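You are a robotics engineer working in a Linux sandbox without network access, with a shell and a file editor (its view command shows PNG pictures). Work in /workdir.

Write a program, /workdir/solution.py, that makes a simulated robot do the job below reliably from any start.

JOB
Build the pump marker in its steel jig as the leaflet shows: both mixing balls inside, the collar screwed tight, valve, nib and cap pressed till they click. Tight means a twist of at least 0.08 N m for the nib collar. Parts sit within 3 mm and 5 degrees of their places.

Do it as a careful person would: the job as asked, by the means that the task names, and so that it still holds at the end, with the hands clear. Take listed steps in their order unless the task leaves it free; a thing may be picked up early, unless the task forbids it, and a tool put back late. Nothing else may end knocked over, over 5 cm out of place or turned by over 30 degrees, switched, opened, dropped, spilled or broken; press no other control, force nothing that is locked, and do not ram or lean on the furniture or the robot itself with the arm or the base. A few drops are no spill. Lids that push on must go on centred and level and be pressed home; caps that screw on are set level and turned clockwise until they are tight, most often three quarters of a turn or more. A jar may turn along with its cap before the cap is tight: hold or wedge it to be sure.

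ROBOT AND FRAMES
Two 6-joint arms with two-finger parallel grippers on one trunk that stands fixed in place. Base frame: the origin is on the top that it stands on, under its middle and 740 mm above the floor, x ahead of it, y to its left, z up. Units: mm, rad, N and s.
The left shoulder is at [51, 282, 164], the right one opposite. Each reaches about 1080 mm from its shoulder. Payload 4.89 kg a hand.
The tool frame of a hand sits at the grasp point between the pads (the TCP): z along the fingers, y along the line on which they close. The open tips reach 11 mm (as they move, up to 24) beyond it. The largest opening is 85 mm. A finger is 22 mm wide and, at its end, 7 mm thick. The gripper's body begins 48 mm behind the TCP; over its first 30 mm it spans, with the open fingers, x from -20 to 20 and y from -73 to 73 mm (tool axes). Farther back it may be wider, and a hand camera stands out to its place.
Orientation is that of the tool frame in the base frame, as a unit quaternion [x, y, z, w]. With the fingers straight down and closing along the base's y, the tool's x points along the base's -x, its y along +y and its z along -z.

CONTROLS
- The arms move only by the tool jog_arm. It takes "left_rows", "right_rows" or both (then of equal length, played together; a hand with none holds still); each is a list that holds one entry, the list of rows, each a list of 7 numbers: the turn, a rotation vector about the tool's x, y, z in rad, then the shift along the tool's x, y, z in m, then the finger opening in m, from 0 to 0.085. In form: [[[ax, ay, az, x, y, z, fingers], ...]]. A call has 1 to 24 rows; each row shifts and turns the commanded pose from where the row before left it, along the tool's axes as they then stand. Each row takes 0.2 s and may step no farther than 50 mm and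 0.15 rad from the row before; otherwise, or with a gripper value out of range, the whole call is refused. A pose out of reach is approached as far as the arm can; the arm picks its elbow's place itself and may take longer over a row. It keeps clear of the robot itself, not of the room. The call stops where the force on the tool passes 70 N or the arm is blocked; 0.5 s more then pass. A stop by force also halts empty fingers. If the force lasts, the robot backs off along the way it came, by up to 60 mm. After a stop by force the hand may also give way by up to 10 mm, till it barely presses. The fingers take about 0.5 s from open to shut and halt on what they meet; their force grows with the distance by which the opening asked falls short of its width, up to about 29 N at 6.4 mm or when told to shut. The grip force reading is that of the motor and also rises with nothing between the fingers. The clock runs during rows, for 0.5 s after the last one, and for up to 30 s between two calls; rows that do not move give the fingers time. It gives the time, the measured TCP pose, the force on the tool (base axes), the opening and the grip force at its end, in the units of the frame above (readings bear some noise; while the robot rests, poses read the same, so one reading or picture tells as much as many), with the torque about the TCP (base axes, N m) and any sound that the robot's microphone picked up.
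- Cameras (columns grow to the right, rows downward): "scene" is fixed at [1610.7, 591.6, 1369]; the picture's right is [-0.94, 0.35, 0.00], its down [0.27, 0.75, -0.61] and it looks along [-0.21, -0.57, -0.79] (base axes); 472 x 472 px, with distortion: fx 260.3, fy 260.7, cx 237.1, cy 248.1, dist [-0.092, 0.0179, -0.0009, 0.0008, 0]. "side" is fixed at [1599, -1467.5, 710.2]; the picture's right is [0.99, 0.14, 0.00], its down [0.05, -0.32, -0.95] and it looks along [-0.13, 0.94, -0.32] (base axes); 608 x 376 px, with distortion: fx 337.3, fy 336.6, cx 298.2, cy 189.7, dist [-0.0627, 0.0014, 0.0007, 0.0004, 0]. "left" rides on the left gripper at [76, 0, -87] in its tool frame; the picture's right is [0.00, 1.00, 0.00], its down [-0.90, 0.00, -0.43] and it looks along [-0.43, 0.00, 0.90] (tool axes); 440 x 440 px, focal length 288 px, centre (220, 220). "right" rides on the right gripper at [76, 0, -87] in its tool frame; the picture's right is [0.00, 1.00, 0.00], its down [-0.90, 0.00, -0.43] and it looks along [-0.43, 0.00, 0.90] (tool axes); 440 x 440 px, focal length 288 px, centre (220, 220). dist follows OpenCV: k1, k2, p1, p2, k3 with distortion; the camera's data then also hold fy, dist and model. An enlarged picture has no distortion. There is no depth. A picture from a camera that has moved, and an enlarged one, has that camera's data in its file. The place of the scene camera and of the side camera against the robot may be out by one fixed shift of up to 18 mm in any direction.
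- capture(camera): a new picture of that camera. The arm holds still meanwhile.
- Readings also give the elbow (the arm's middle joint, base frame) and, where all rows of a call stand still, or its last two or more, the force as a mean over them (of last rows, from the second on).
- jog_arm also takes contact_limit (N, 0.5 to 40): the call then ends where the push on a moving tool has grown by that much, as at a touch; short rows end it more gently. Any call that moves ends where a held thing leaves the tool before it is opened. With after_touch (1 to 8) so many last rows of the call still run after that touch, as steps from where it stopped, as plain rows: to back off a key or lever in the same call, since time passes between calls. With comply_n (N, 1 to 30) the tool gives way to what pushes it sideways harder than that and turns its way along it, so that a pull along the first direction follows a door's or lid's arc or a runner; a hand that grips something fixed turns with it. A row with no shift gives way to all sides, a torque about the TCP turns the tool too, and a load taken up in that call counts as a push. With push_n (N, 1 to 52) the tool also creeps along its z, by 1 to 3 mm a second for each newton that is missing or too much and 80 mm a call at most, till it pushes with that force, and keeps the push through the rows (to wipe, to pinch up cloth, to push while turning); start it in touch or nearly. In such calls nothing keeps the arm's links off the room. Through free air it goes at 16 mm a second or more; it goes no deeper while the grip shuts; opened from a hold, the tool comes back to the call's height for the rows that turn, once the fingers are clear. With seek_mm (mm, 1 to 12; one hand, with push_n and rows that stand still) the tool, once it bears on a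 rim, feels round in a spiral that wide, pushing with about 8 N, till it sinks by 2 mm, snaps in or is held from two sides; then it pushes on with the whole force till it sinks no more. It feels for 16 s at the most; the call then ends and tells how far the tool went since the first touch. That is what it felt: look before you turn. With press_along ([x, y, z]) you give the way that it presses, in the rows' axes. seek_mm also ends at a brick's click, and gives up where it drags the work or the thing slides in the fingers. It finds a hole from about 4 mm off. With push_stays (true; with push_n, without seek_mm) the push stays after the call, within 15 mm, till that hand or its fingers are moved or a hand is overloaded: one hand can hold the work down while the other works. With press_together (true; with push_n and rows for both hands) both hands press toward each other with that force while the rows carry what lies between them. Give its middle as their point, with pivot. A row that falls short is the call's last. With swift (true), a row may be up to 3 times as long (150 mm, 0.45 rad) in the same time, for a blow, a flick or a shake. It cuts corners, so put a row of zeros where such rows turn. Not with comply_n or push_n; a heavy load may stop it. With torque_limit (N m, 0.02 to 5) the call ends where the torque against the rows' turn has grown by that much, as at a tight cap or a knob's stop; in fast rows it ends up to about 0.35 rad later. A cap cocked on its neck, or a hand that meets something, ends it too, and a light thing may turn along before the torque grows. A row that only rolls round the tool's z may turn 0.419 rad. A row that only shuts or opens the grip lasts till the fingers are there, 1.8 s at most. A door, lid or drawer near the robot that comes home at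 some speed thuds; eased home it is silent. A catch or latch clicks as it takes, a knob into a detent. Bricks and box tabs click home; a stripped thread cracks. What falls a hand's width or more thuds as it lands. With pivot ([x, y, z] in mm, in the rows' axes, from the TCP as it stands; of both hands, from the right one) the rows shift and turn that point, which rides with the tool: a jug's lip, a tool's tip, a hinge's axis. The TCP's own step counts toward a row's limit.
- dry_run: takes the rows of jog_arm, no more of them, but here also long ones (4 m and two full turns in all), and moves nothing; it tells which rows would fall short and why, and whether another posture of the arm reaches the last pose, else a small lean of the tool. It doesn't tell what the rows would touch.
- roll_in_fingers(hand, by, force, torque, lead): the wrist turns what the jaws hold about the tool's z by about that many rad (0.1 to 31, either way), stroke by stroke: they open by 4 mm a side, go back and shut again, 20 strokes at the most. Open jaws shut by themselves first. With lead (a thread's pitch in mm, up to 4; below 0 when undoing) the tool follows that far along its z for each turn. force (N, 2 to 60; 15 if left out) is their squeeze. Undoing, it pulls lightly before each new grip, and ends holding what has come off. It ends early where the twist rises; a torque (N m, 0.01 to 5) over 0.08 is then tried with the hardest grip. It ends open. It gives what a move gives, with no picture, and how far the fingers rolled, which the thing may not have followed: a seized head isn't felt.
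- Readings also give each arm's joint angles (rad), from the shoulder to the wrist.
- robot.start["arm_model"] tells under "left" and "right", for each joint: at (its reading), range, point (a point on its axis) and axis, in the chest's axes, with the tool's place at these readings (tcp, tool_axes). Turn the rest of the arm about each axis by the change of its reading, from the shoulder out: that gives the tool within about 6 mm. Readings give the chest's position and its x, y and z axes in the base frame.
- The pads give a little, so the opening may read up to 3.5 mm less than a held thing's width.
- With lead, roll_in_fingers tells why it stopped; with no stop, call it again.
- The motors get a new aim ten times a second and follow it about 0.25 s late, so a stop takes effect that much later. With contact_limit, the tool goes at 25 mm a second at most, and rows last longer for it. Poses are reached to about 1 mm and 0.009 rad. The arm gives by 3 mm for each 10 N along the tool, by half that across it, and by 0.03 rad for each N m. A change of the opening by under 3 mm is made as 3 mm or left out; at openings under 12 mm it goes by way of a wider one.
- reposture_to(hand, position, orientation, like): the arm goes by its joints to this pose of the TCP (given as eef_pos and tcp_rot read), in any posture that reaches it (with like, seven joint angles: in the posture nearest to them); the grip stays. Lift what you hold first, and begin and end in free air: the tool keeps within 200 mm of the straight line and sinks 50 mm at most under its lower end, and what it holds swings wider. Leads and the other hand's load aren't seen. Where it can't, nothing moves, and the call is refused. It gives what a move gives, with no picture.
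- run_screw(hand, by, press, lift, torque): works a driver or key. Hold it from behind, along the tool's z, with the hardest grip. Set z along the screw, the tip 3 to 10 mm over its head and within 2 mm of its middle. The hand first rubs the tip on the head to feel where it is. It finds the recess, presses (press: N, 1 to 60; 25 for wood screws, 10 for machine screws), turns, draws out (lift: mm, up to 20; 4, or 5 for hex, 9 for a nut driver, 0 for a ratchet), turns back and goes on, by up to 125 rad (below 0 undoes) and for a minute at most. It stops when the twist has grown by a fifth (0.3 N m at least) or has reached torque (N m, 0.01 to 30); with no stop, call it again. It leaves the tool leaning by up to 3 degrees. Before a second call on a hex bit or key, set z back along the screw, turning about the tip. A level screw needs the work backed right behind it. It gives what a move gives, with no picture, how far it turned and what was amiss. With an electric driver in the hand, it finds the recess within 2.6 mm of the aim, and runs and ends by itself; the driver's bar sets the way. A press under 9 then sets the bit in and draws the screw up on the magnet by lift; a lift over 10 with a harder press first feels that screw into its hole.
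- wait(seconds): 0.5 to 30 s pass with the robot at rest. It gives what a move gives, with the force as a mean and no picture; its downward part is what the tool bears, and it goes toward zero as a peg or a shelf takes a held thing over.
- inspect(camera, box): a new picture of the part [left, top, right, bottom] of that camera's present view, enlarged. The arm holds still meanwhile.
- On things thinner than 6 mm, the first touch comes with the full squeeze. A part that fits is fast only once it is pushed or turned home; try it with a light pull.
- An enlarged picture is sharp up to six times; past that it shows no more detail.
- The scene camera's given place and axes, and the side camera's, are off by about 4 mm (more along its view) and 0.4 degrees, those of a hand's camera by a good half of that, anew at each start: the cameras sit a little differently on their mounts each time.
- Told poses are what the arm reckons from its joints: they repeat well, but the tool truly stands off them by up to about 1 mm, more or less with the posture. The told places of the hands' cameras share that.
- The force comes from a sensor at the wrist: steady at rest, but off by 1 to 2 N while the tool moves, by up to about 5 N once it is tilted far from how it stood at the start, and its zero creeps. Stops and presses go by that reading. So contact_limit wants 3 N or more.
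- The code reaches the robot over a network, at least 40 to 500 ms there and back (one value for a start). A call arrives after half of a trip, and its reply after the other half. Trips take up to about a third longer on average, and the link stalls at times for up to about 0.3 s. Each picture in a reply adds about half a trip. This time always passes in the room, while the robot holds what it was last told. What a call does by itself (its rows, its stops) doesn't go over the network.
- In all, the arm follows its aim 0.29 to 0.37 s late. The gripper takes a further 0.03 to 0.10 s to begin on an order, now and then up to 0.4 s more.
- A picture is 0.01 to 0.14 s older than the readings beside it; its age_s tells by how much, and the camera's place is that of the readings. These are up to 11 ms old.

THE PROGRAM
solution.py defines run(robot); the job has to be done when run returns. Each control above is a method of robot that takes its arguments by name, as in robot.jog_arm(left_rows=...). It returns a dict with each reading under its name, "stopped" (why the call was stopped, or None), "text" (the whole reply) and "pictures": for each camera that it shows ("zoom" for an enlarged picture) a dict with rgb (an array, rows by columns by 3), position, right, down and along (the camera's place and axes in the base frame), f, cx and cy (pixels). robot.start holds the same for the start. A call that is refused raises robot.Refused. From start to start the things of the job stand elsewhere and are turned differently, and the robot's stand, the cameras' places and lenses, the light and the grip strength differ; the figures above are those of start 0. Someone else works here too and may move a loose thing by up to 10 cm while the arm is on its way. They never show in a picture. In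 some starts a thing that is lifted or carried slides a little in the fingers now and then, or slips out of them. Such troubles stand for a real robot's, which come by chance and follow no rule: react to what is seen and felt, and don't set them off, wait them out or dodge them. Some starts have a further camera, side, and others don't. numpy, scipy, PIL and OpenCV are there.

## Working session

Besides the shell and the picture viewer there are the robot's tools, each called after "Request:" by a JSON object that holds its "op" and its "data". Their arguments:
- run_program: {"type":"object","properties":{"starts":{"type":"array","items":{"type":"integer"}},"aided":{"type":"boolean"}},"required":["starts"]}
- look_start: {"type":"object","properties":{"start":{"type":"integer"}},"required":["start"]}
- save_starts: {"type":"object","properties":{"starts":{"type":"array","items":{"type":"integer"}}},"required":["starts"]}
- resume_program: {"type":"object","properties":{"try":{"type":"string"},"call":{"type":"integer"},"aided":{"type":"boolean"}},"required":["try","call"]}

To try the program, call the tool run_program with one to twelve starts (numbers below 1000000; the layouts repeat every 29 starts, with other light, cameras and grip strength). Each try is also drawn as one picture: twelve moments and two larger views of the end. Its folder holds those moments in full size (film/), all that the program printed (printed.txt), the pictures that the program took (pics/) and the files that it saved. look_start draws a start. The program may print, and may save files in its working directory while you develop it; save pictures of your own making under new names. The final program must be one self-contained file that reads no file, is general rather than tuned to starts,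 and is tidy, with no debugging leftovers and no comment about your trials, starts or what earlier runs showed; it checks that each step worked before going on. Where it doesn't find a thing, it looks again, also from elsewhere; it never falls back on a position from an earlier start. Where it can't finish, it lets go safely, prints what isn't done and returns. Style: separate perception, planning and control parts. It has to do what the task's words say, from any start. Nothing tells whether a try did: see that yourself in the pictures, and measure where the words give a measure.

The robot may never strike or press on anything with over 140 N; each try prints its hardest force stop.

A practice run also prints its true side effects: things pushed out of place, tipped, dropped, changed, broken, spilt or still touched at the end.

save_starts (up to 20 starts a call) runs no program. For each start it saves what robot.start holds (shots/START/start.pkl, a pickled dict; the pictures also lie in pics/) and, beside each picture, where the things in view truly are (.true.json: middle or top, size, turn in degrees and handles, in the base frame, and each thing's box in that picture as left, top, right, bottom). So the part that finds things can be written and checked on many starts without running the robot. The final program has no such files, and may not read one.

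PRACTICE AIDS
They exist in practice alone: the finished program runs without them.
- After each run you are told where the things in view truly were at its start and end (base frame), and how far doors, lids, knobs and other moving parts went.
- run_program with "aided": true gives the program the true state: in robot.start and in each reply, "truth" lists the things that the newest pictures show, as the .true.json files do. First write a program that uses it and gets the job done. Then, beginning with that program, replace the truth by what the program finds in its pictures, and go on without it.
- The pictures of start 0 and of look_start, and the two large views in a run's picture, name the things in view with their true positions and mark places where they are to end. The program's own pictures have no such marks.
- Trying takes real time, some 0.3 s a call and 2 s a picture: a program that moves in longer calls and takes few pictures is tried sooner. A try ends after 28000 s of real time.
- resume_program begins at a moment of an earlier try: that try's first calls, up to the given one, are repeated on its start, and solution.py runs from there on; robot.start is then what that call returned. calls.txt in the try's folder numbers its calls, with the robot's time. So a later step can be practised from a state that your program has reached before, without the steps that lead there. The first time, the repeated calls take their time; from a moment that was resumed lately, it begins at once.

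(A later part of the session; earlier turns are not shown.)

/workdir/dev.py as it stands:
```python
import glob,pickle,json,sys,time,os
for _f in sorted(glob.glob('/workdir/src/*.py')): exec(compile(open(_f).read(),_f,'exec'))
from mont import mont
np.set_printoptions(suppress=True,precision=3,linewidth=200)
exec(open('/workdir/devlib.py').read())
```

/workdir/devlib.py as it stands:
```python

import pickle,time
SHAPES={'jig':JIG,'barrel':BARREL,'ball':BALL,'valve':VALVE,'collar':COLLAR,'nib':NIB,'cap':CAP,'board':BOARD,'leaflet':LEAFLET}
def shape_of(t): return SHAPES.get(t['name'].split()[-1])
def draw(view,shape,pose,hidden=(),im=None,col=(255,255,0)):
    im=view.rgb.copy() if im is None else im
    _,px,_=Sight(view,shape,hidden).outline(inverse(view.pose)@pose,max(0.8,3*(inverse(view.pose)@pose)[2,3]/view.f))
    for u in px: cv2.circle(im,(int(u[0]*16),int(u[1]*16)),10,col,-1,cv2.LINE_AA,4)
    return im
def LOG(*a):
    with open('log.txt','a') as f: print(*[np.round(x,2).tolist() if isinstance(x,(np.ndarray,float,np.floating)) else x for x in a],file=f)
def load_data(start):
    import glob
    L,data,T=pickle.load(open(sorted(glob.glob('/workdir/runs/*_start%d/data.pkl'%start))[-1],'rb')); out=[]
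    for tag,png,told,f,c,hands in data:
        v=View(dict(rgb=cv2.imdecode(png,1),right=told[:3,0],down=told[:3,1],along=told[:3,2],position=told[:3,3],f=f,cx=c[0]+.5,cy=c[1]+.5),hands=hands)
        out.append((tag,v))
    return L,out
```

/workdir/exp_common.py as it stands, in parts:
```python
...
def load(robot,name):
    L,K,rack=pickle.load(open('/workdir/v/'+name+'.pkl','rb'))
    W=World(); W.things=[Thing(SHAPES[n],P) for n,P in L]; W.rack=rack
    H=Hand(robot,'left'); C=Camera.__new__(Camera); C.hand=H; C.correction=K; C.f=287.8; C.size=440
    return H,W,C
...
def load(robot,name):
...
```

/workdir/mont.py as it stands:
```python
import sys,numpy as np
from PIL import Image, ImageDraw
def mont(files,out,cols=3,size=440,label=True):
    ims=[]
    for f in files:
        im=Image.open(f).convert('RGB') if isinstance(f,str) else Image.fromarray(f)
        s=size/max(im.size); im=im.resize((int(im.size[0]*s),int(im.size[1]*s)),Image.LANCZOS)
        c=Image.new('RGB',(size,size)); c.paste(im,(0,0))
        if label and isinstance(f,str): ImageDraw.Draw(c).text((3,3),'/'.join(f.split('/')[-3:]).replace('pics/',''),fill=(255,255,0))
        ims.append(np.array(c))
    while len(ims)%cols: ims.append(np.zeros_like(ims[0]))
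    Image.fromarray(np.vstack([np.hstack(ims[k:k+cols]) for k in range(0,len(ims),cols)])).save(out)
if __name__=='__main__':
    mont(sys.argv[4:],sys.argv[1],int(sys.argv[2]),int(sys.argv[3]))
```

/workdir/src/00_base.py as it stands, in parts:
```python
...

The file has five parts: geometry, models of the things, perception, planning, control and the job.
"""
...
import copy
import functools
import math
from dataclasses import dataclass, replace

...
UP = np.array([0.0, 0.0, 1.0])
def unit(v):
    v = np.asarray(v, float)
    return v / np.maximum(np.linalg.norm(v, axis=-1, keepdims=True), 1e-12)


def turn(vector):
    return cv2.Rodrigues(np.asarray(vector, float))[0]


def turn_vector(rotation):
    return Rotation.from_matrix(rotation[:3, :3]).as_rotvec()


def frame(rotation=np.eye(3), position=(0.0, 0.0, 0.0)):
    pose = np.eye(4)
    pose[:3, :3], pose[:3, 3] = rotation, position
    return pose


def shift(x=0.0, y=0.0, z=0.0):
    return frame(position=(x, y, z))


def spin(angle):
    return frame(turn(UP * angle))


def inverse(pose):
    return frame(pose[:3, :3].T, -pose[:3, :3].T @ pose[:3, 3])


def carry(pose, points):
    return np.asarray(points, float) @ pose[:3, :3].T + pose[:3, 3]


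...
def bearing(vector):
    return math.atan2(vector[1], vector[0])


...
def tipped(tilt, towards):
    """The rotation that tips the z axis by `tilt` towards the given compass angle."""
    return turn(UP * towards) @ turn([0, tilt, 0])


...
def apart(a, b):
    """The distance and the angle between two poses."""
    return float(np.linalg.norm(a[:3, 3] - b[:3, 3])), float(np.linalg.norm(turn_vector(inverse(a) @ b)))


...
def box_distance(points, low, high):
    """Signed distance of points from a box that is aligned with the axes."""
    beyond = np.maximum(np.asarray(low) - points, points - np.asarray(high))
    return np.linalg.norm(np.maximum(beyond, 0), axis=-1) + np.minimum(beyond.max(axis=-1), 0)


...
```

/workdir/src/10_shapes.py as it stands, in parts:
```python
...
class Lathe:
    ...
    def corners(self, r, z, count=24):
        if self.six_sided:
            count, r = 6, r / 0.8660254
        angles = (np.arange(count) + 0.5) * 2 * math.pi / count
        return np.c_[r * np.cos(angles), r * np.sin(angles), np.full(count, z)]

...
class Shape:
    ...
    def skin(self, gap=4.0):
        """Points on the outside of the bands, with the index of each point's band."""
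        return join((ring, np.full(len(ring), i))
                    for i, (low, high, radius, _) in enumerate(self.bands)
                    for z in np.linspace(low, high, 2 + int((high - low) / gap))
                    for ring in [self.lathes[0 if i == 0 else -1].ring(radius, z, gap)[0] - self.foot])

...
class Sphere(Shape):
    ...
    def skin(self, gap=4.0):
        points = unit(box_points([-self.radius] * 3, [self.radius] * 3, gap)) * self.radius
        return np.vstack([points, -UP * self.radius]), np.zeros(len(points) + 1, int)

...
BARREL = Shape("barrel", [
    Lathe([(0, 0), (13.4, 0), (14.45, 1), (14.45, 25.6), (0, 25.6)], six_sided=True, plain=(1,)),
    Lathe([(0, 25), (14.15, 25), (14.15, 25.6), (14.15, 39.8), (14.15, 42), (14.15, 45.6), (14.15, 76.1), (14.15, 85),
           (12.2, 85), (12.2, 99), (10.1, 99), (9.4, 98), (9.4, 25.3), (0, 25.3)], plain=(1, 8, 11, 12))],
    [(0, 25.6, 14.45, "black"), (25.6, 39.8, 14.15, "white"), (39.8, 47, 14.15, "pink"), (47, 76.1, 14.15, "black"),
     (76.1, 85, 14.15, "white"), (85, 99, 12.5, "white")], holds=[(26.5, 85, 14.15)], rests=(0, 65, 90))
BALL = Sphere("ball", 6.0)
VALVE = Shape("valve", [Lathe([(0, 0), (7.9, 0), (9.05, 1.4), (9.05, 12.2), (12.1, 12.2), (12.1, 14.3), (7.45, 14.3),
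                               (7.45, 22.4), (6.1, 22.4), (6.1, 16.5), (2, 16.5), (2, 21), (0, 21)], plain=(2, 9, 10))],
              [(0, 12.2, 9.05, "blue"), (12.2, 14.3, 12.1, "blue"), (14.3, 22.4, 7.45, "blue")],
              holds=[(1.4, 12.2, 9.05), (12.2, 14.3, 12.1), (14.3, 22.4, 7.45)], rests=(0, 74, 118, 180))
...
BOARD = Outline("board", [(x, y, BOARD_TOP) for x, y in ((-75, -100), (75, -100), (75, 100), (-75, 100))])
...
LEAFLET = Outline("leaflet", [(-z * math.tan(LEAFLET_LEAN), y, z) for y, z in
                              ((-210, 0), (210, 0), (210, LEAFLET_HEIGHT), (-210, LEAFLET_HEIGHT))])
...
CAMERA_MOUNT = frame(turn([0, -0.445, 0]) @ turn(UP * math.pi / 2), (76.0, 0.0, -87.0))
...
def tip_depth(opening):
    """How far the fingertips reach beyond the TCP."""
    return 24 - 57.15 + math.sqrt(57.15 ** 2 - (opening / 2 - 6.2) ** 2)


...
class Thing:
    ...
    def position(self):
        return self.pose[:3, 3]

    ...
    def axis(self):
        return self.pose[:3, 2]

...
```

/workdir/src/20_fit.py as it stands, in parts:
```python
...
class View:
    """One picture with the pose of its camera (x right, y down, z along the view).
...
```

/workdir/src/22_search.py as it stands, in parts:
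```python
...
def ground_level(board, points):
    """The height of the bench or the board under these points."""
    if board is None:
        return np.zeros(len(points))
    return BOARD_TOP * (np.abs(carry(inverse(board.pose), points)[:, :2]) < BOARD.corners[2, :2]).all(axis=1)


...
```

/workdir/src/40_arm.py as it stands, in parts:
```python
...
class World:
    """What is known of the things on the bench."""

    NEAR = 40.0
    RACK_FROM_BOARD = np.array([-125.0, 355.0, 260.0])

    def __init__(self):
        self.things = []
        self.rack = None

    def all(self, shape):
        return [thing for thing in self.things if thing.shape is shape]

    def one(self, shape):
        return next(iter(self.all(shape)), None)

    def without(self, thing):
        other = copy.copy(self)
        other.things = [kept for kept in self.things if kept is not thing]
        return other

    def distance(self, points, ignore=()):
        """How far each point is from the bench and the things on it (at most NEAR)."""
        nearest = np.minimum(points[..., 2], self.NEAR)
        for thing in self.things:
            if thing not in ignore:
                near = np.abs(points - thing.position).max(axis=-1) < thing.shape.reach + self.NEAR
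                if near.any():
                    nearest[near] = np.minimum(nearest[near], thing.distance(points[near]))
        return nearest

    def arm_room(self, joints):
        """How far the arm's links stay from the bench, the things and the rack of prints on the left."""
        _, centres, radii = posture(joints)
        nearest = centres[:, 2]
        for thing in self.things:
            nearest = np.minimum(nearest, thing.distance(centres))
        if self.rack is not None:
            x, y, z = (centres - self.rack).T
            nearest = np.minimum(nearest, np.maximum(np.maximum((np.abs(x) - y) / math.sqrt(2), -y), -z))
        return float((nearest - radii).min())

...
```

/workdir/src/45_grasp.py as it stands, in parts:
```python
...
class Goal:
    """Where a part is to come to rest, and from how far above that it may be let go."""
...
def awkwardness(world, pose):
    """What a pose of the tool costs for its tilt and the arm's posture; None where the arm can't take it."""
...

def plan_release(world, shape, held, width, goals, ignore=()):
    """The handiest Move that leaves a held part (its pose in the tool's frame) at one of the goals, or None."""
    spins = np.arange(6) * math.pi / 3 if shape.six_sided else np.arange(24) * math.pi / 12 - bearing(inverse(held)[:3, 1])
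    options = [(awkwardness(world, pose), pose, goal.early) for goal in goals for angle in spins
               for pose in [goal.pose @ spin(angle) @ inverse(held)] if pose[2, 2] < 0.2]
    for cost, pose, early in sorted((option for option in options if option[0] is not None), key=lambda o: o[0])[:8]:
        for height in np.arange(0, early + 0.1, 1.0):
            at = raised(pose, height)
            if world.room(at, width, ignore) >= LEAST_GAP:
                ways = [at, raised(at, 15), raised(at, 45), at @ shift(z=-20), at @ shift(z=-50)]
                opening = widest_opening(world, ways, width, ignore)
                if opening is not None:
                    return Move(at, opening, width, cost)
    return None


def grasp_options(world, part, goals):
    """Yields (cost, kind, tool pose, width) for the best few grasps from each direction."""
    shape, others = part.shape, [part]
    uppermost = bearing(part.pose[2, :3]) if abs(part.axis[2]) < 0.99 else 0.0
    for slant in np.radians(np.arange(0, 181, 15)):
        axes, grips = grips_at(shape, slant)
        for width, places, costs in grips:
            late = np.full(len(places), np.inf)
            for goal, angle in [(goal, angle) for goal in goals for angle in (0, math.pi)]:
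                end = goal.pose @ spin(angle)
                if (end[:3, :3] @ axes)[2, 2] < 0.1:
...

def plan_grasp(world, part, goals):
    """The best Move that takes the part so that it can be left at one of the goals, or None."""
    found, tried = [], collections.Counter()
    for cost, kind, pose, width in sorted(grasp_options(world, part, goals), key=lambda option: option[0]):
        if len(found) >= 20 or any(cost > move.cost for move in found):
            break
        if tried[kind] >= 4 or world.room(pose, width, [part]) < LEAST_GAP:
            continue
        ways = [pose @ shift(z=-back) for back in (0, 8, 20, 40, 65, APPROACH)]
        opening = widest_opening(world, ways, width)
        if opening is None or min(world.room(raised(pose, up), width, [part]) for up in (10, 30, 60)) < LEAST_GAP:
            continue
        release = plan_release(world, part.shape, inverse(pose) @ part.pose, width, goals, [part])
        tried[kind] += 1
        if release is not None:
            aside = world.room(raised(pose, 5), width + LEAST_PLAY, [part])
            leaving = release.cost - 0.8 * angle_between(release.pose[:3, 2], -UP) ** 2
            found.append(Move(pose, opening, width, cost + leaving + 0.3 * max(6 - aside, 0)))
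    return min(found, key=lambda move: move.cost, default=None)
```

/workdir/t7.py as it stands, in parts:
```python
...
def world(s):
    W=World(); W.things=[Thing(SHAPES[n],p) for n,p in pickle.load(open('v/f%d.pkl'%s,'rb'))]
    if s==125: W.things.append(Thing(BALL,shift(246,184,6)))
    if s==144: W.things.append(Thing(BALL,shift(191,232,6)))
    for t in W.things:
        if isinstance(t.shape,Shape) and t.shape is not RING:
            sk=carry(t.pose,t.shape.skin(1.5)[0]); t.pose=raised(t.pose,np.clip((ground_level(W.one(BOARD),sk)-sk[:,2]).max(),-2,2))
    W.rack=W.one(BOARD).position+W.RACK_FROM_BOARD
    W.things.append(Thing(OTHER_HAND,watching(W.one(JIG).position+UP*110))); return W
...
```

```bash
cd /workdir && cat exp9.py; echo ------; cat exp8.py; echo -----; cat exp7.py; echo ----; cat t8.py; cat par.sh; ls runs | tail -5; ls runs/$(ls runs | tail -1)
```

```text
exec(open('/workdir/exp_common.py').read())
def run(robot):
    H=Hand(robot,'left'); R=Hand(robot,'right'); C=Camera(H,[H,R],robot.start['pictures']['left'])
    R.follow([PARKED]); W=World(); W.things=[Thing(LEAFLET,shift(194,41)@spin(math.radians(-2))@shift(96.5))]
    H.follow(sweep(H.aim,downward((480,330,200))))
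    for x,y in ((526,330),(560,330),(590,330),(620,330),(620,250),(620,200),(650,200)):
        s=H.follow([downward((x,y,100)),downward((x,y,45))],step=20); rep=robot.capture(camera='scene')
        LOG(x,y,s,H.pose[:3,3],W.arm_room(joints_for(H.aim)),[(t['centre'],t['yaw'],t['tilt']) for t in rep['truth'] if 'leaflet' in t['name']])
------
exec(open('/workdir/exp_common.py').read())
def run(robot):
    H=Hand(robot,'left'); R=Hand(robot,'right'); C=Camera(H,[H,R],robot.start['pictures']['left'])
    R.follow([PARKED]); data=[]; T={}
    def keep(tag,v):
        data.append((tag,cv2.imencode('.png',v.rgb)[1],v.told,v.f,v.centre,v.hands))
    orig=robot.inspect
    def note(r):
        for t in r['truth']:
            if shape_of(t) is not None: T[(t['name'],tuple(np.round(np.array(t['centre'])/1)))]=t
    def inspect(**k):
        r=orig(**k); note(r); return r
    robot.inspect=inspect
    for x,y in ((430,230),(600,230),(600,-20),(430,-20)):
        H.follow(sweep(H.aim,downward((x,y,350))))
        for box in ((0,10,230,240),(210,10,440,240)): keep('survey',C.view(box))
    H.follow(sweep(H.aim,downward((480,-30,380),-math.pi+0.05) if joints_for(downward((480,-30,380),-math.pi+0.05)) is not None else downward((480,-30,380),math.pi)))
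    keep('leaflet',C.view()); note(robot.capture(camera='scene'))
    L=[]
    for t in list(T.values())[::-1]:
        if not any(u['name']==t['name'] and ('ball' not in t['name'] or np.linalg.norm(np.subtract(u['centre'],t['centre']))<8) for u in L): L.append(t)
    W=world_from(L); W.things.append(Thing(OTHER_HAND,R.pose))
    for th in W.things:
        if getattr(th,'tilt',None) and th.shape is BARREL: th.pose=frame(tipped(1.5,math.pi),th.position)
    for yaw,slant in ((-2.4,.6),(-0.8,.6),(0,0),(0.8,.6),(2.4,.6)):
        for i,th in enumerate(W.things):
            if th.shape in (BOARD,LEAFLET,OTHER_HAND) or (th.shape is BALL and abs(yaw)>2): continue
            P=viewpoint(th.position,280 if th.shape is BARREL else 250,yaw,slant)
            if W.room(P,85)<15: continue
            route=plan_route(W,H.aim,P,85)
            if route is None: continue
            H.follow(route); keep((i,yaw,slant),C.view_of(th.position,th.shape.reach+16))
    pickle.dump((L,data,list(T.values())),open('data.pkl','wb'))
-----
exec(open('/workdir/exp_common.py').read())
def run(robot):
    H=Hand(robot,'left'); R=Hand(robot,'right'); R.follow([PARKED])
    P=frame(turn(UP*-1.3)@turn([0,-1.05,0])@np.diag([-1,1,-1.]),(473,-108,190))@spin(math.pi)
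    H.follow(sweep(H.aim,raised(P,60))+[P]); LOG(joints_for(P))
    for d in [(0,0,0)]*2+[(.5,0,0)]*6+[(-.5,0,0)]*6+[(0,.5,0)]*6+[(0,-.5,0)]*6+[(0,0,-4)]*4:
        H.jog([inverse(H.aim)@shift(*d)@H.aim])
        LOG(H.aim[:3,3]-P[:3,3],H.pose[:3,3]-H.aim[:3,3],np.round(turn_vector(H.pose@inverse(H.aim))*1000).tolist(),np.round((np.delete(H.reply['left_joint angles'],2)-joints_for(H.aim))*1000,1).tolist())
----
__name__='x'
exec(open('t7.py').read())
for s,S in ((117,NIB),(118,VALVE),(120,VALVE),(124,BARREL),(127,CAP),(134,BARREL),(140,BALL),(140,NIB),(143,COLLAR),(144,COLLAR)):
    W=world(s); jig=W.one(JIG)
    for S2,foot,early in STEPS:
        part=W.one(S2)
        if S2 is S: break
        W.things.remove(part)
        if S2 is not BALL: W.things.append(Thing(S2,jig.pose@shift(z=FINAL[S2]+S2.length/2-15)))
    goal=Goal(jig.pose@shift(z=foot+S.length/2-15),early)
    opts=sorted(grasp_options(W,part,[goal]),key=lambda o:o[0]); why=collections.Counter()
    for cost,kind,pose,width in opts[:150]:
        if W.room(pose,width,[part])<LEAST_GAP: why['room']+=1; continue
        ways=[pose@shift(z=-b) for b in (0,8,20,40,65,APPROACH)]
        if widest_opening(W,ways,width) is None: why['way']+=1; continue
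        if min(W.room(raised(pose,up),width,[part]) for up in (10,30,60))<LEAST_GAP: why['lift']+=1; continue
        why['ok' if plan_release(W,S,inverse(pose)@part.pose,width,[goal],[part]) else 'release']+=1
    near=[(t.shape.name,round(float(t.distance(carry(part.pose,S.skin()[0])).min()))) for t in W.things if t is not part]
    print(s,S.name,part.position.round(),'az %.0f tilt %.0f'%(math.degrees(bearing(part.axis)),math.degrees(angle_between(part.axis,UP))),len(opts),dict(why),[n for n in near if n[1]<25],'jig',jig.position[:2].round())
export OMP_NUM_THREADS=1; python3 $1 $(seq 116 130) > v/o1.txt 2>&1 &  python3 $1 $(seq 131 144) > v/o2.txt 2>&1; wait; cat v/o1.txt v/o2.txt
030_start142
030_start143
030_start144
031_start144
032_start140
calls.txt
film
film.png
log.txt
pics
printed.txt
solution.py
```

```bash
cd /workdir && cat exp6.py; echo ------; cat exp5.py; echo; echo -----; cat exp4.py
```

```text
exec(open('/workdir/exp_common.py').read())
def run(robot):
    H,W,C=load(robot,'w4'); jig=W.one(JIG)
    def seat(shape,foot): return jig.pose@shift(z=-15+foot+shape.length/2)
    W.one(COLLAR).pose=seat(COLLAR,91.5)
    for part,foot,early,extra,top in zip([W.one(NIB),W.one(CAP)],(130,122),(3,5),(10,14),(164,172)):
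        goals=[Goal(seat(part.shape,foot),early)]
        for k in range(2):
            refind(robot,H,W,C,part)
            held,w=take(H,W,C,part,goals)
            if H.width>5: break
            W.things.append(part)
        leave(H,W,C,part,held,w,goals,extra); tr(robot,part.shape.name); side(C,W,part.shape.name+'0',140)
        press(H,W,jig.position[:2],top,n=40); tr(robot,part.shape.name,'barrel','jig'); side(C,W,part.shape.name+'1',140)
        part.pose=seat(part.shape,115)
------
exec(open('/workdir/exp_common.py').read())
def run(robot):
    H=Hand(robot,'left'); H.rest(); st(H,'free'); H.grip(0); H.rest(); st(H,'grip'); out=[]
    P0=H.pose
    for i in range(24):
        H.follow([H.aim@spin(0.03 if i<16 else 0.1)]); a=[l for l in H.reply['text'].split('\n') if 'heard' in l or 'stopped' in l]; H.rest()
        y=[t['yaw'] for t in H.reply['truth'] if shape_of(t) in (JIG,BARREL,COLLAR)]
        LOG(round(math.degrees(turn_vector(inverse(P0)@H.pose)[2]),1),H.torque[2],y,a)
    H.grip(40)

-----
exec(open('/workdir/exp_common.py').read())
def full(H,tag):
    st(H,tag); LOG([l for l in H.reply['text'].split('\n') if not l.startswith(('right_','chest','time','left_'))],{k:v for k,v in H.reply.items() if not k.startswith(('left_','right_','chest','text'))})
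def run(robot):
    H,W,C=load(robot,'w3'); jig=W.one(JIG); part=W.one(COLLAR)
    def seat(shape,foot): return jig.pose@shift(z=-15+foot+shape.length/2)
    part.pose=seat(COLLAR,97.5)
    H.grip(40); P=downward((*jig.position[:2],97.5+24+tip_depth(22.7)),-0.7)
    go(H,W,raised(P,50)); H.settle(raised(P,50)); H.follow([P],step=10,contact_limit=5); H.settle(P); st(H,'at')
    for k in range(3):
        H._note(robot.roll_in_fingers(hand='left',by=6.0,force=15,torque=0.12,lead=3.0)); H.aim=H.pose; full(H,'rolled'); tr(robot,'collar','barrel','jig')
        if H.reply['stopped']: break
    side(C,W,'collar')
    H.opening=40; H.follow([raised(H.aim,50)]); save(W,C,'w4')
```

```bash
cd /workdir && cat > t9.py <<'E'
exec(open('dev.py').read())
for p in sorted(glob.glob('shots/*/start.pkl'))[:40:3]:
    s=pickle.load(open(p,'rb')); out=p.split('/')[1]
    for side in('left','right'):
        T=frame(Rotation.from_quat(s[side+'_tcp_rot']).as_matrix(),s[side+'_eef_pos']); v=View(s['pictures'][side])
        D=inverse(T@CAMERA_MOUNT)@v.told
        out+=' %s %s f%.1f %s tcp%s'%(D[:3,3].round(1),(turn_vector(D)*1000).round(),v.f,v.size,T[:3,3].round())
    print(out)
print(list(s))
E
python3 t9.py; grep -n "heard" -r runs/02[0-3]*/log.txt | head -5; tail -5 runs/021_start0/log.txt | cut -c1-900
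```

```text
0 [ 0.2 -0.6 -0.2] [-0.  0.  1.] f287.8 [440 440] tcp[499. 256. 284.] [ 0.  -0.1  0.9] [1. 1. 1.] f287.8 [440 440] tcp[ 611. -210.  320.]
11 [0.5 0.5 0.5] [ 1.  1. -1.] f287.8 [440 440] tcp[533. 289. 338.] [ 0.  -0.5  1.7] [ 1.  1. -0.] f287.8 [440 440] tcp[ 616. -235.  291.]
14 [0.3 0.7 0.7] [-1. -0. -1.] f287.8 [440 440] tcp[563. 274. 305.] [ 0.  -0.2  1.3] [-2. -0. -1.] f287.8 [440 440] tcp[ 536. -167.  344.]
17 [-0.6  0.5  0.3] [ 1. -1.  2.] f287.8 [440 440] tcp[497. 261. 275.] [-0.5 -0.4  1.5] [ 0. -0.  2.] f287.8 [440 440] tcp[ 543. -139.  354.]
2 [ 0.1 -0.5 -0. ] [ 1.  0. -0.] f287.8 [440 440] tcp[518. 216. 351.] [ 0.4 -0.3  1.3] [1. 1. 0.] f287.8 [440 440] tcp[ 546. -128.  331.]
22 [0.3 0.1 0.4] [-1.  1. -1.] f287.8 [440 440] tcp[421. 370. 291.] [ 0.2 -0.3  0.9] [-0.  1. -1.] f287.8 [440 440] tcp[ 552. -100.  326.]
25 [ 0.1 -0.7  0.4] [-1. -1.  2.] f287.8 [440 440] tcp[614. 264. 302.] [ 0.1 -0.7  1.2] [-1. -1.  1.] f287.8 [440 440] tcp[ 550. -223.  302.]
28 [0.4 0.5 0.3] [-1.  1.  1.] f287.8 [440 440] tcp[484. 359. 305.] [-0.2 -0.2  1.1] [-1.  0. -0.] f287.8 [440 440] tcp[552. -99. 312.]
30 [0.5 0.2 0.4] [0. 2. 0.] f287.8 [440 440] tcp[472. 444. 300.] [ 0.  -0.   1.2] [ 1.  1. -1.] f287.8 [440 440] tcp[561.  -8. 321.]
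33 [0.6 0.1 0.2] [ 2. -1.  1.] f287.8 [440 440] tcp[464. 315. 328.] [ 0.3 -0.4  1.3] [ 1. -1.  1.] f287.8 [440 440] tcp[ 543. -143.  263.]
36 [ 0.1 -0.6 -0.2] [-1.  1.  1.] f287.8 [440 440] tcp[450. 336. 280.] [ 0.1 -0.5  1.2] [ 0. -0.  0.] f287.8 [440 440] tcp[ 544. -136.  275.]
39 [ 0.2 -0.2 -0.1] [ 0.  0. -1.] f287.8 [440 440] tcp[428. 362. 338.] [ 0.4 -0.5  1.5] [-0. -0. -1.] f287.8 [440 440] tcp[ 542. -144.  304.]
41 [0.1 1.2 0.5] [ 1. -1. -1.] f287.8 [440 440] tcp[645. 330. 265.] [-0.2 -0.1  1.7] [ 0. -2. -1.] f287.8 [440 440] tcp[ 649. -246.  247.]
44 [-0.5  0.6  0.3] [ 2.  1. -1.] f287.8 [440 440] tcp[455. 329. 250.] [-0.2 -0.   1.1] [ 2.  0. -1.] f287.8 [440 440] tcp[553. -98. 257.]
['stopped', 'text', 'time', 'left_eef_pos', 'left_tcp_rot', 'left_contact_force', 'left_ft_torque', 'left_grip_width', 'left_grasp_force', 'left_joint angles', 'left_elbow', 'right_eef_pos', 'right_tcp_rot', 'right_contact_force', 'right_ft_torque', 'right_grip_width', 'right_grasp_force', 'right_joint angles', 'right_elbow', 'chest position', 'chest axes', 'pictures', 'arm_model']
runs/020_start0/log.txt:26:press 123.4/2 123.4/4 121.4/5 121.2/6 120.5/8 120.0/11 119.8/12 119.2/14 119.0/16 115.0/12['heard: snap'] 115.0/15 115.0/18 114.8/19 114.8/23 114.6/25 114.5/29 114.5/31 114.4/35 114.4/38 114.4/39 114.4/44 114.4/46 114.3/51 114.4/53 114.4/56
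['fingers rolled: 6.004', 'strokes: 3'] {'stopped': None, 'time': 316.5, 'fingers rolled': 6.004, 'strokes': 3, 'truth': [{'name': 'steel marker jig', 'centre': [483.0, -121.0, 15.0], 'size': [90.0, 104.0, 30.0], 'yaw': -45.0, 'tilt': 0, 'foot_top_z': [0.0, 30.0]}, {'name': 'marker barrel', 'centre': [483.0, -121.0, 56.0], 'size': [29.0, 33.0, 99.0], 'yaw': -47.0, 'tilt': 0, 'foot_top_z': [6.0, 105.0]}, {'name': 'mixing ball', 'centre': [487.0, 60.0, 14.0], 'size': [12.0, 12.0, 12.0], 'yaw': -26.0, 'tilt': 0, 'foot_top_z': [8.0, 20.0]}, {'name': 'pump valve', 'centre': [483.0, -121.0, 104.0], 'size': [24.0, 24.0, 22.0], 'yaw': -16.0, 'tilt': 0, 'foot_top_z': [93.0, 116.0]}, {'name': 'nib collar', 'centre': [483.0, -121.0, 114.0], 'size': [32.0, 32.0, 45.0], 'yaw': -179.0, 'tilt': 0, 'foot_top_z': [92.0, 137.0]}, {'name': 'felt nib', 'centre': [512.0, 145.0, 16.0], 'size': [16.0, 16.0, 32
   truth [('jig', [483.0, -121.0, 15.0], -45.0, 0), ('barrel', [483.0, -121.0, 56.0], -47.0, 0), ('collar', [483.0, -121.0, 114.0], -179.0, 0)]
rolled [482.8, -120.4, 140.5] F [-1.6, -0.2, -0.7] T [0.02, -0.23, -0.01] w 34.5 0.0 ['fingers rolled: 0.349', 'strokes: 2', 'stopped: the twist at the wrist rose to the torque asked for']
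['fingers rolled: 0.349', 'strokes: 2', 'stopped: the twist at the wrist rose to the torque asked for'] {'stopped': 'the twist at the wrist rose to the torque asked for', 'time': 336.8, 'fingers rolled': 0.349, 'strokes': 2, 'truth': [{'name': 'steel marker jig', 'centre': [483.0, -121.0, 15.0], 'size': [90.0, 104.0, 30.0], 'yaw': -45.0, 'tilt': 0, 'foot_top_z': [0.0, 30.0]}, {'name': 'marker barrel', 'centre': [483.0, -121.0, 56.0], 'size': [29.0, 33.0, 99.0], 'yaw': -43.0, 'tilt': 0, 'foot_top_z': [6.0, 105.0]}, {'name': 'mixing ball', 'centre': [487.0, 60.0, 14.0], 'size': [12.0, 12.0, 12.0], 'yaw': -26.0, 'tilt': 0, 'foot_top_z': [8.0, 20.0]}, {'name': 'pump valve', 'centre': [483.0, -121.0, 104.0], 'size': [24.0, 24.0, 22.0], 'yaw': -12.0, 'tilt': 0, 'foot_top_z': [93.0, 116.0]}, {'name': 'nib collar', 'centre': [483.0, -121.0, 114.0], 'size': [32.0, 32.0, 45.0], 'yaw': 148.0, 'tilt
   truth [('jig', [483.0, -121.0, 15.0], -45.0, 0), ('barrel', [483.0, -121.0, 56.0], -43.0, 0), ('collar', [483.0, -121.0, 114.0], 148.0, 0)]
```

```bash
cd /workdir && python3 - <<'E'
import re
p='src/45_grasp.py'; s=open(p).read()
s=s.replace('''def plan_release(world, shape, held, width, goals, ignore=()):
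    """The handiest Move that leaves a held part (its pose in the tool's frame) at one of the goals, or None."""
    spins = np.arange(6) * math.pi / 3 if shape.six_sided else np.arange(24) * math.pi / 12 - bearing(inverse(held)[:3, 1])
    options = [(awkwardness(world, pose), pose, goal.early) for goal in goals for angle in spins
               for pose in [goal.pose @ spin(angle) @ inverse(held)] if pose[2, 2] < 0.2]
    for cost, pose, early in sorted((option for option in options if option[0] is not None), key=lambda o: o[0])[:8]:
''','''def plan_release(world, shape, held, width, goals, ignore=(), like=None):
    """The handiest Move that leaves a held part (its pose in the tool's frame) at one of the goals, or None.

    With `like`, a pose of the tool, it prefers moves that turn the tool little from there.
    """
    spins = np.arange(6) * math.pi / 3 if shape.six_sided else np.arange(24) * math.pi / 12 - bearing(inverse(held)[:3, 1])
    options = [(cost + (0 if like is None else 4 * apart(like, pose)[1]), pose, goal.early)
               for goal in goals for angle in spins for pose in [goal.pose @ spin(angle) @ inverse(held)]
               if pose[2, 2] < 0.2 for cost in [awkwardness(world, pose)] if cost is not None]
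    for cost, pose, early in sorted(options, key=lambda option: option[0])[:8]:
''')
s=s.replace('''def grasp_options(world, part, goals):
    """Yields (cost, kind, tool pose, width) for the best few grasps from each direction."""
''','''def grasps_across(world, part, goals):
    """Yields (cost, kind, tool pose, width) for the best few grasps by the part's walls from each direction."""
''')
s=s.replace('''def plan_grasp(world, part, goals):
    """The best Move that takes the part so that it can be left at one of the goals, or None."""
    found, tried = [], collections.Counter()
    for cost, kind, pose, width in sorted(grasp_options(world, part, goals), key=lambda option: option[0]):
''','''def grasps_lengthwise(world, part):
    """Yields (cost, kind, tool pose, width) for grasps of a short, lying part by its two ends."""
    shape = part.shape
    if shape is BALL or shape.length > 60 or abs(part.axis[2]) > 0.55:
        return
    down = unit(np.cross(part.axis, np.cross(part.axis, UP)))
    for lean, side, depth, aside in itertools.product((0, -0.3, 0.3), (1, -1), (5.5, 4, 2.5), (0, -3, 3, -6, 6)):
        along, across = turn(part.axis * lean) @ down, side * part.axis
        pose = frame(np.column_stack([np.cross(across, along), across, along]), part.position)
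        pose = pose @ shift(aside, 0, depth - tip_depth(shape.length))
        extra = awkwardness(world, pose)
        if extra is not None:
            yield extra + 0.2 * abs(aside) - 0.4 * depth, (lean, side), pose, shape.length


def plan_grasp(world, part, goals, lengthwise=False):
    """The best Move that takes the part so that it can be left at one of the goals, or None."""
    options = grasps_lengthwise(world, part) if lengthwise else grasps_across(world, part, goals)
    found, tried = [], collections.Counter()
    for cost, kind, pose, width in sorted(((cost + world.failures_near(pose), kind, pose, width)
                                           for cost, kind, pose, width in options), key=lambda option: option[0]):
''')
open(p,'w').write(s)
p='src/00_base.py'; s=open(p).read()
s=s.replace('import functools\n','import functools\nimport itertools\n').replace('five parts: geometry, models of the things, perception, planning, control and the job.','six parts: geometry, models of the things, perception, planning, control, and the job itself.')
open(p,'w').write(s)
p='src/40_arm.py'; s=open(p).read()
s=s.replace('''        self.things = []
        self.rack = None
''','''        self.things = []
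        self.stack = []
        self.failed_grasps = []
''')
s=s.replace('''    """What is known of the things on the bench."""
''','''    """What is known of the things on the bench. The stack is the jig with the parts that sit on it."""
''')
s=s.replace('''    def all(self, shape):
        return [thing for thing in self.things if thing.shape is shape]

    def one(self, shape):
        return next(iter(self.all(shape)), None)
''','''    def one(self, shape):
        return next((thing for thing in self.things if thing.shape is shape), None)

    def solids(self, but=None):
        return [thing for thing in self.things if isinstance(thing.shape, Shape) and thing is not but]

    def stack_top(self):
        return max(thing.position[2] + thing.shape.length / 2 for thing in self.stack)

    def move_stack(self, jig_pose):
        change = jig_pose @ inverse(self.stack[0].pose)
        for thing in self.stack:
            thing.pose = change @ thing.pose

    def failures_near(self, pose):
        """The extra cost of a grasp that is like others that have failed."""
        return sum(2.0 for failed in self.failed_grasps if apart(failed, pose)[0] < 15 and apart(failed, pose)[1] < 0.3)
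''')
s=s.replace('''        if self.rack is not None:
            x, y, z = (centres - self.rack).T
''','''        if self.one(BOARD) is not None:
            x, y, z = (centres - self.one(BOARD).position - self.RACK_FROM_BOARD).T
''')
open(p,'w').write(s)
E
cat > src/47_regrasp.py <<'E'


def free_spots(world):
    """Two level places on or round the board, the roomier first."""
    board = world.one(BOARD)
    x, y = np.meshgrid(np.arange(-60, 106, 15.0), np.arange(-240, 181, 15.0))
    spots = np.c_[x.ravel(), y.ravel(), np.zeros(x.size)] + board.position
    spots[:, 2] = ground_level(board, spots)
    room = 1.3 * np.abs(box_distance(carry(inverse(board.pose), spots)[:, :2], BOARD.corners[0, :2], BOARD.corners[2, :2]))
    for thing in world.things:
        if thing is not board:
            tall = thing.shape is LEAFLET or thing.position[2] > 45
            room = np.minimum(room, thing.distance(spots + 10 * UP) * (0.55 if tall else 1))
    room = np.minimum(room, 85) - 0.06 * np.linalg.norm(spots - board.position - [20, -20, 0], axis=1)
    first, *others = spots[np.argsort(-room)]
    return first, next(spot for spot in others if np.linalg.norm(spot - first) > 60)


def rests_at(shape, spot, tilts):
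    """Goals that put a shape down at this spot at these tilts, pointing in various directions."""
    return [Goal(frame(rotation, spot - UP * (shape.skin(1.5)[0] @ rotation.T)[:, 2].min()), 2.0)
            for tilt in tilts for towards in np.radians([0, -90, 180, 90, -45, -135, 45, 135])
            for rotation in [tipped(tilt, towards)]]


def plan_regrasp(world, part, goals):
    """A grasp and a place to lay the part down, from where it can best be taken to the goals; None if there is none."""
    shape, without_it = part.shape, world.without(part)
    lying = [tilt for tilt in shape.rests if abs(tilt - math.pi / 2) < 0.5 and (tilt >= math.pi / 2 or shape is VALVE)]
    spots = free_spots(without_it)
    handy = (rest for spot in spots for rest in rests_at(shape, spot, lying[:1])
             if plan_grasp(without_it, Thing(shape, rest.pose), goals) is not None)
    for rest in itertools.chain(handy, rests_at(shape, spots[0], lying[::-1])):
        grasp = plan_grasp(world, part, [rest]) or plan_grasp(world, part, [rest], lengthwise=True)
        if grasp is not None:
            return grasp, rest
    return None


def plan_set_down(world, shape, held, width):
    """A Move that puts a held part down somewhere free, however it is held; None if there is none."""
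    for spot in free_spots(world):
        for early in (2.0, 12.0):
            goals = [replace(goal, early=early) for goal in rests_at(shape, spot, shape.rests)
                     if shape is not BARREL or abs(goal.pose[2, 2] - 0.5) > 0.3]
            release = plan_release(world, shape, held, width, goals)
            if release is not None:
                return release
    return None
E
sed -i "s/    W.rack=W.one(BOARD).position+W.RACK_FROM_BOARD//" t7.py; time python3 t7.py 140 120 | cut -c1-400
```

```text
140 |bar 0/0 |bal 0/0 |bal 15/15 |val 0/0 |col 24/75 |RE 1/21 t90 az-45 [ 30. 165.   8.] 19s |nib 15/75 |cap 45/45 51s
120 |RE 15/15 t90 az0 [  90. -165.   14.] 5s |bar 15/75 |bal 0/0 |bal 0/0 |RE 43/1 t74 az0 [ 90. 165.  12.] 5s |val 59/15 |col 17/90 |nib 0/90 |cap 15/75 42s
real	1m33.926s
user	1m32.577s
sys	0m0.108s
```

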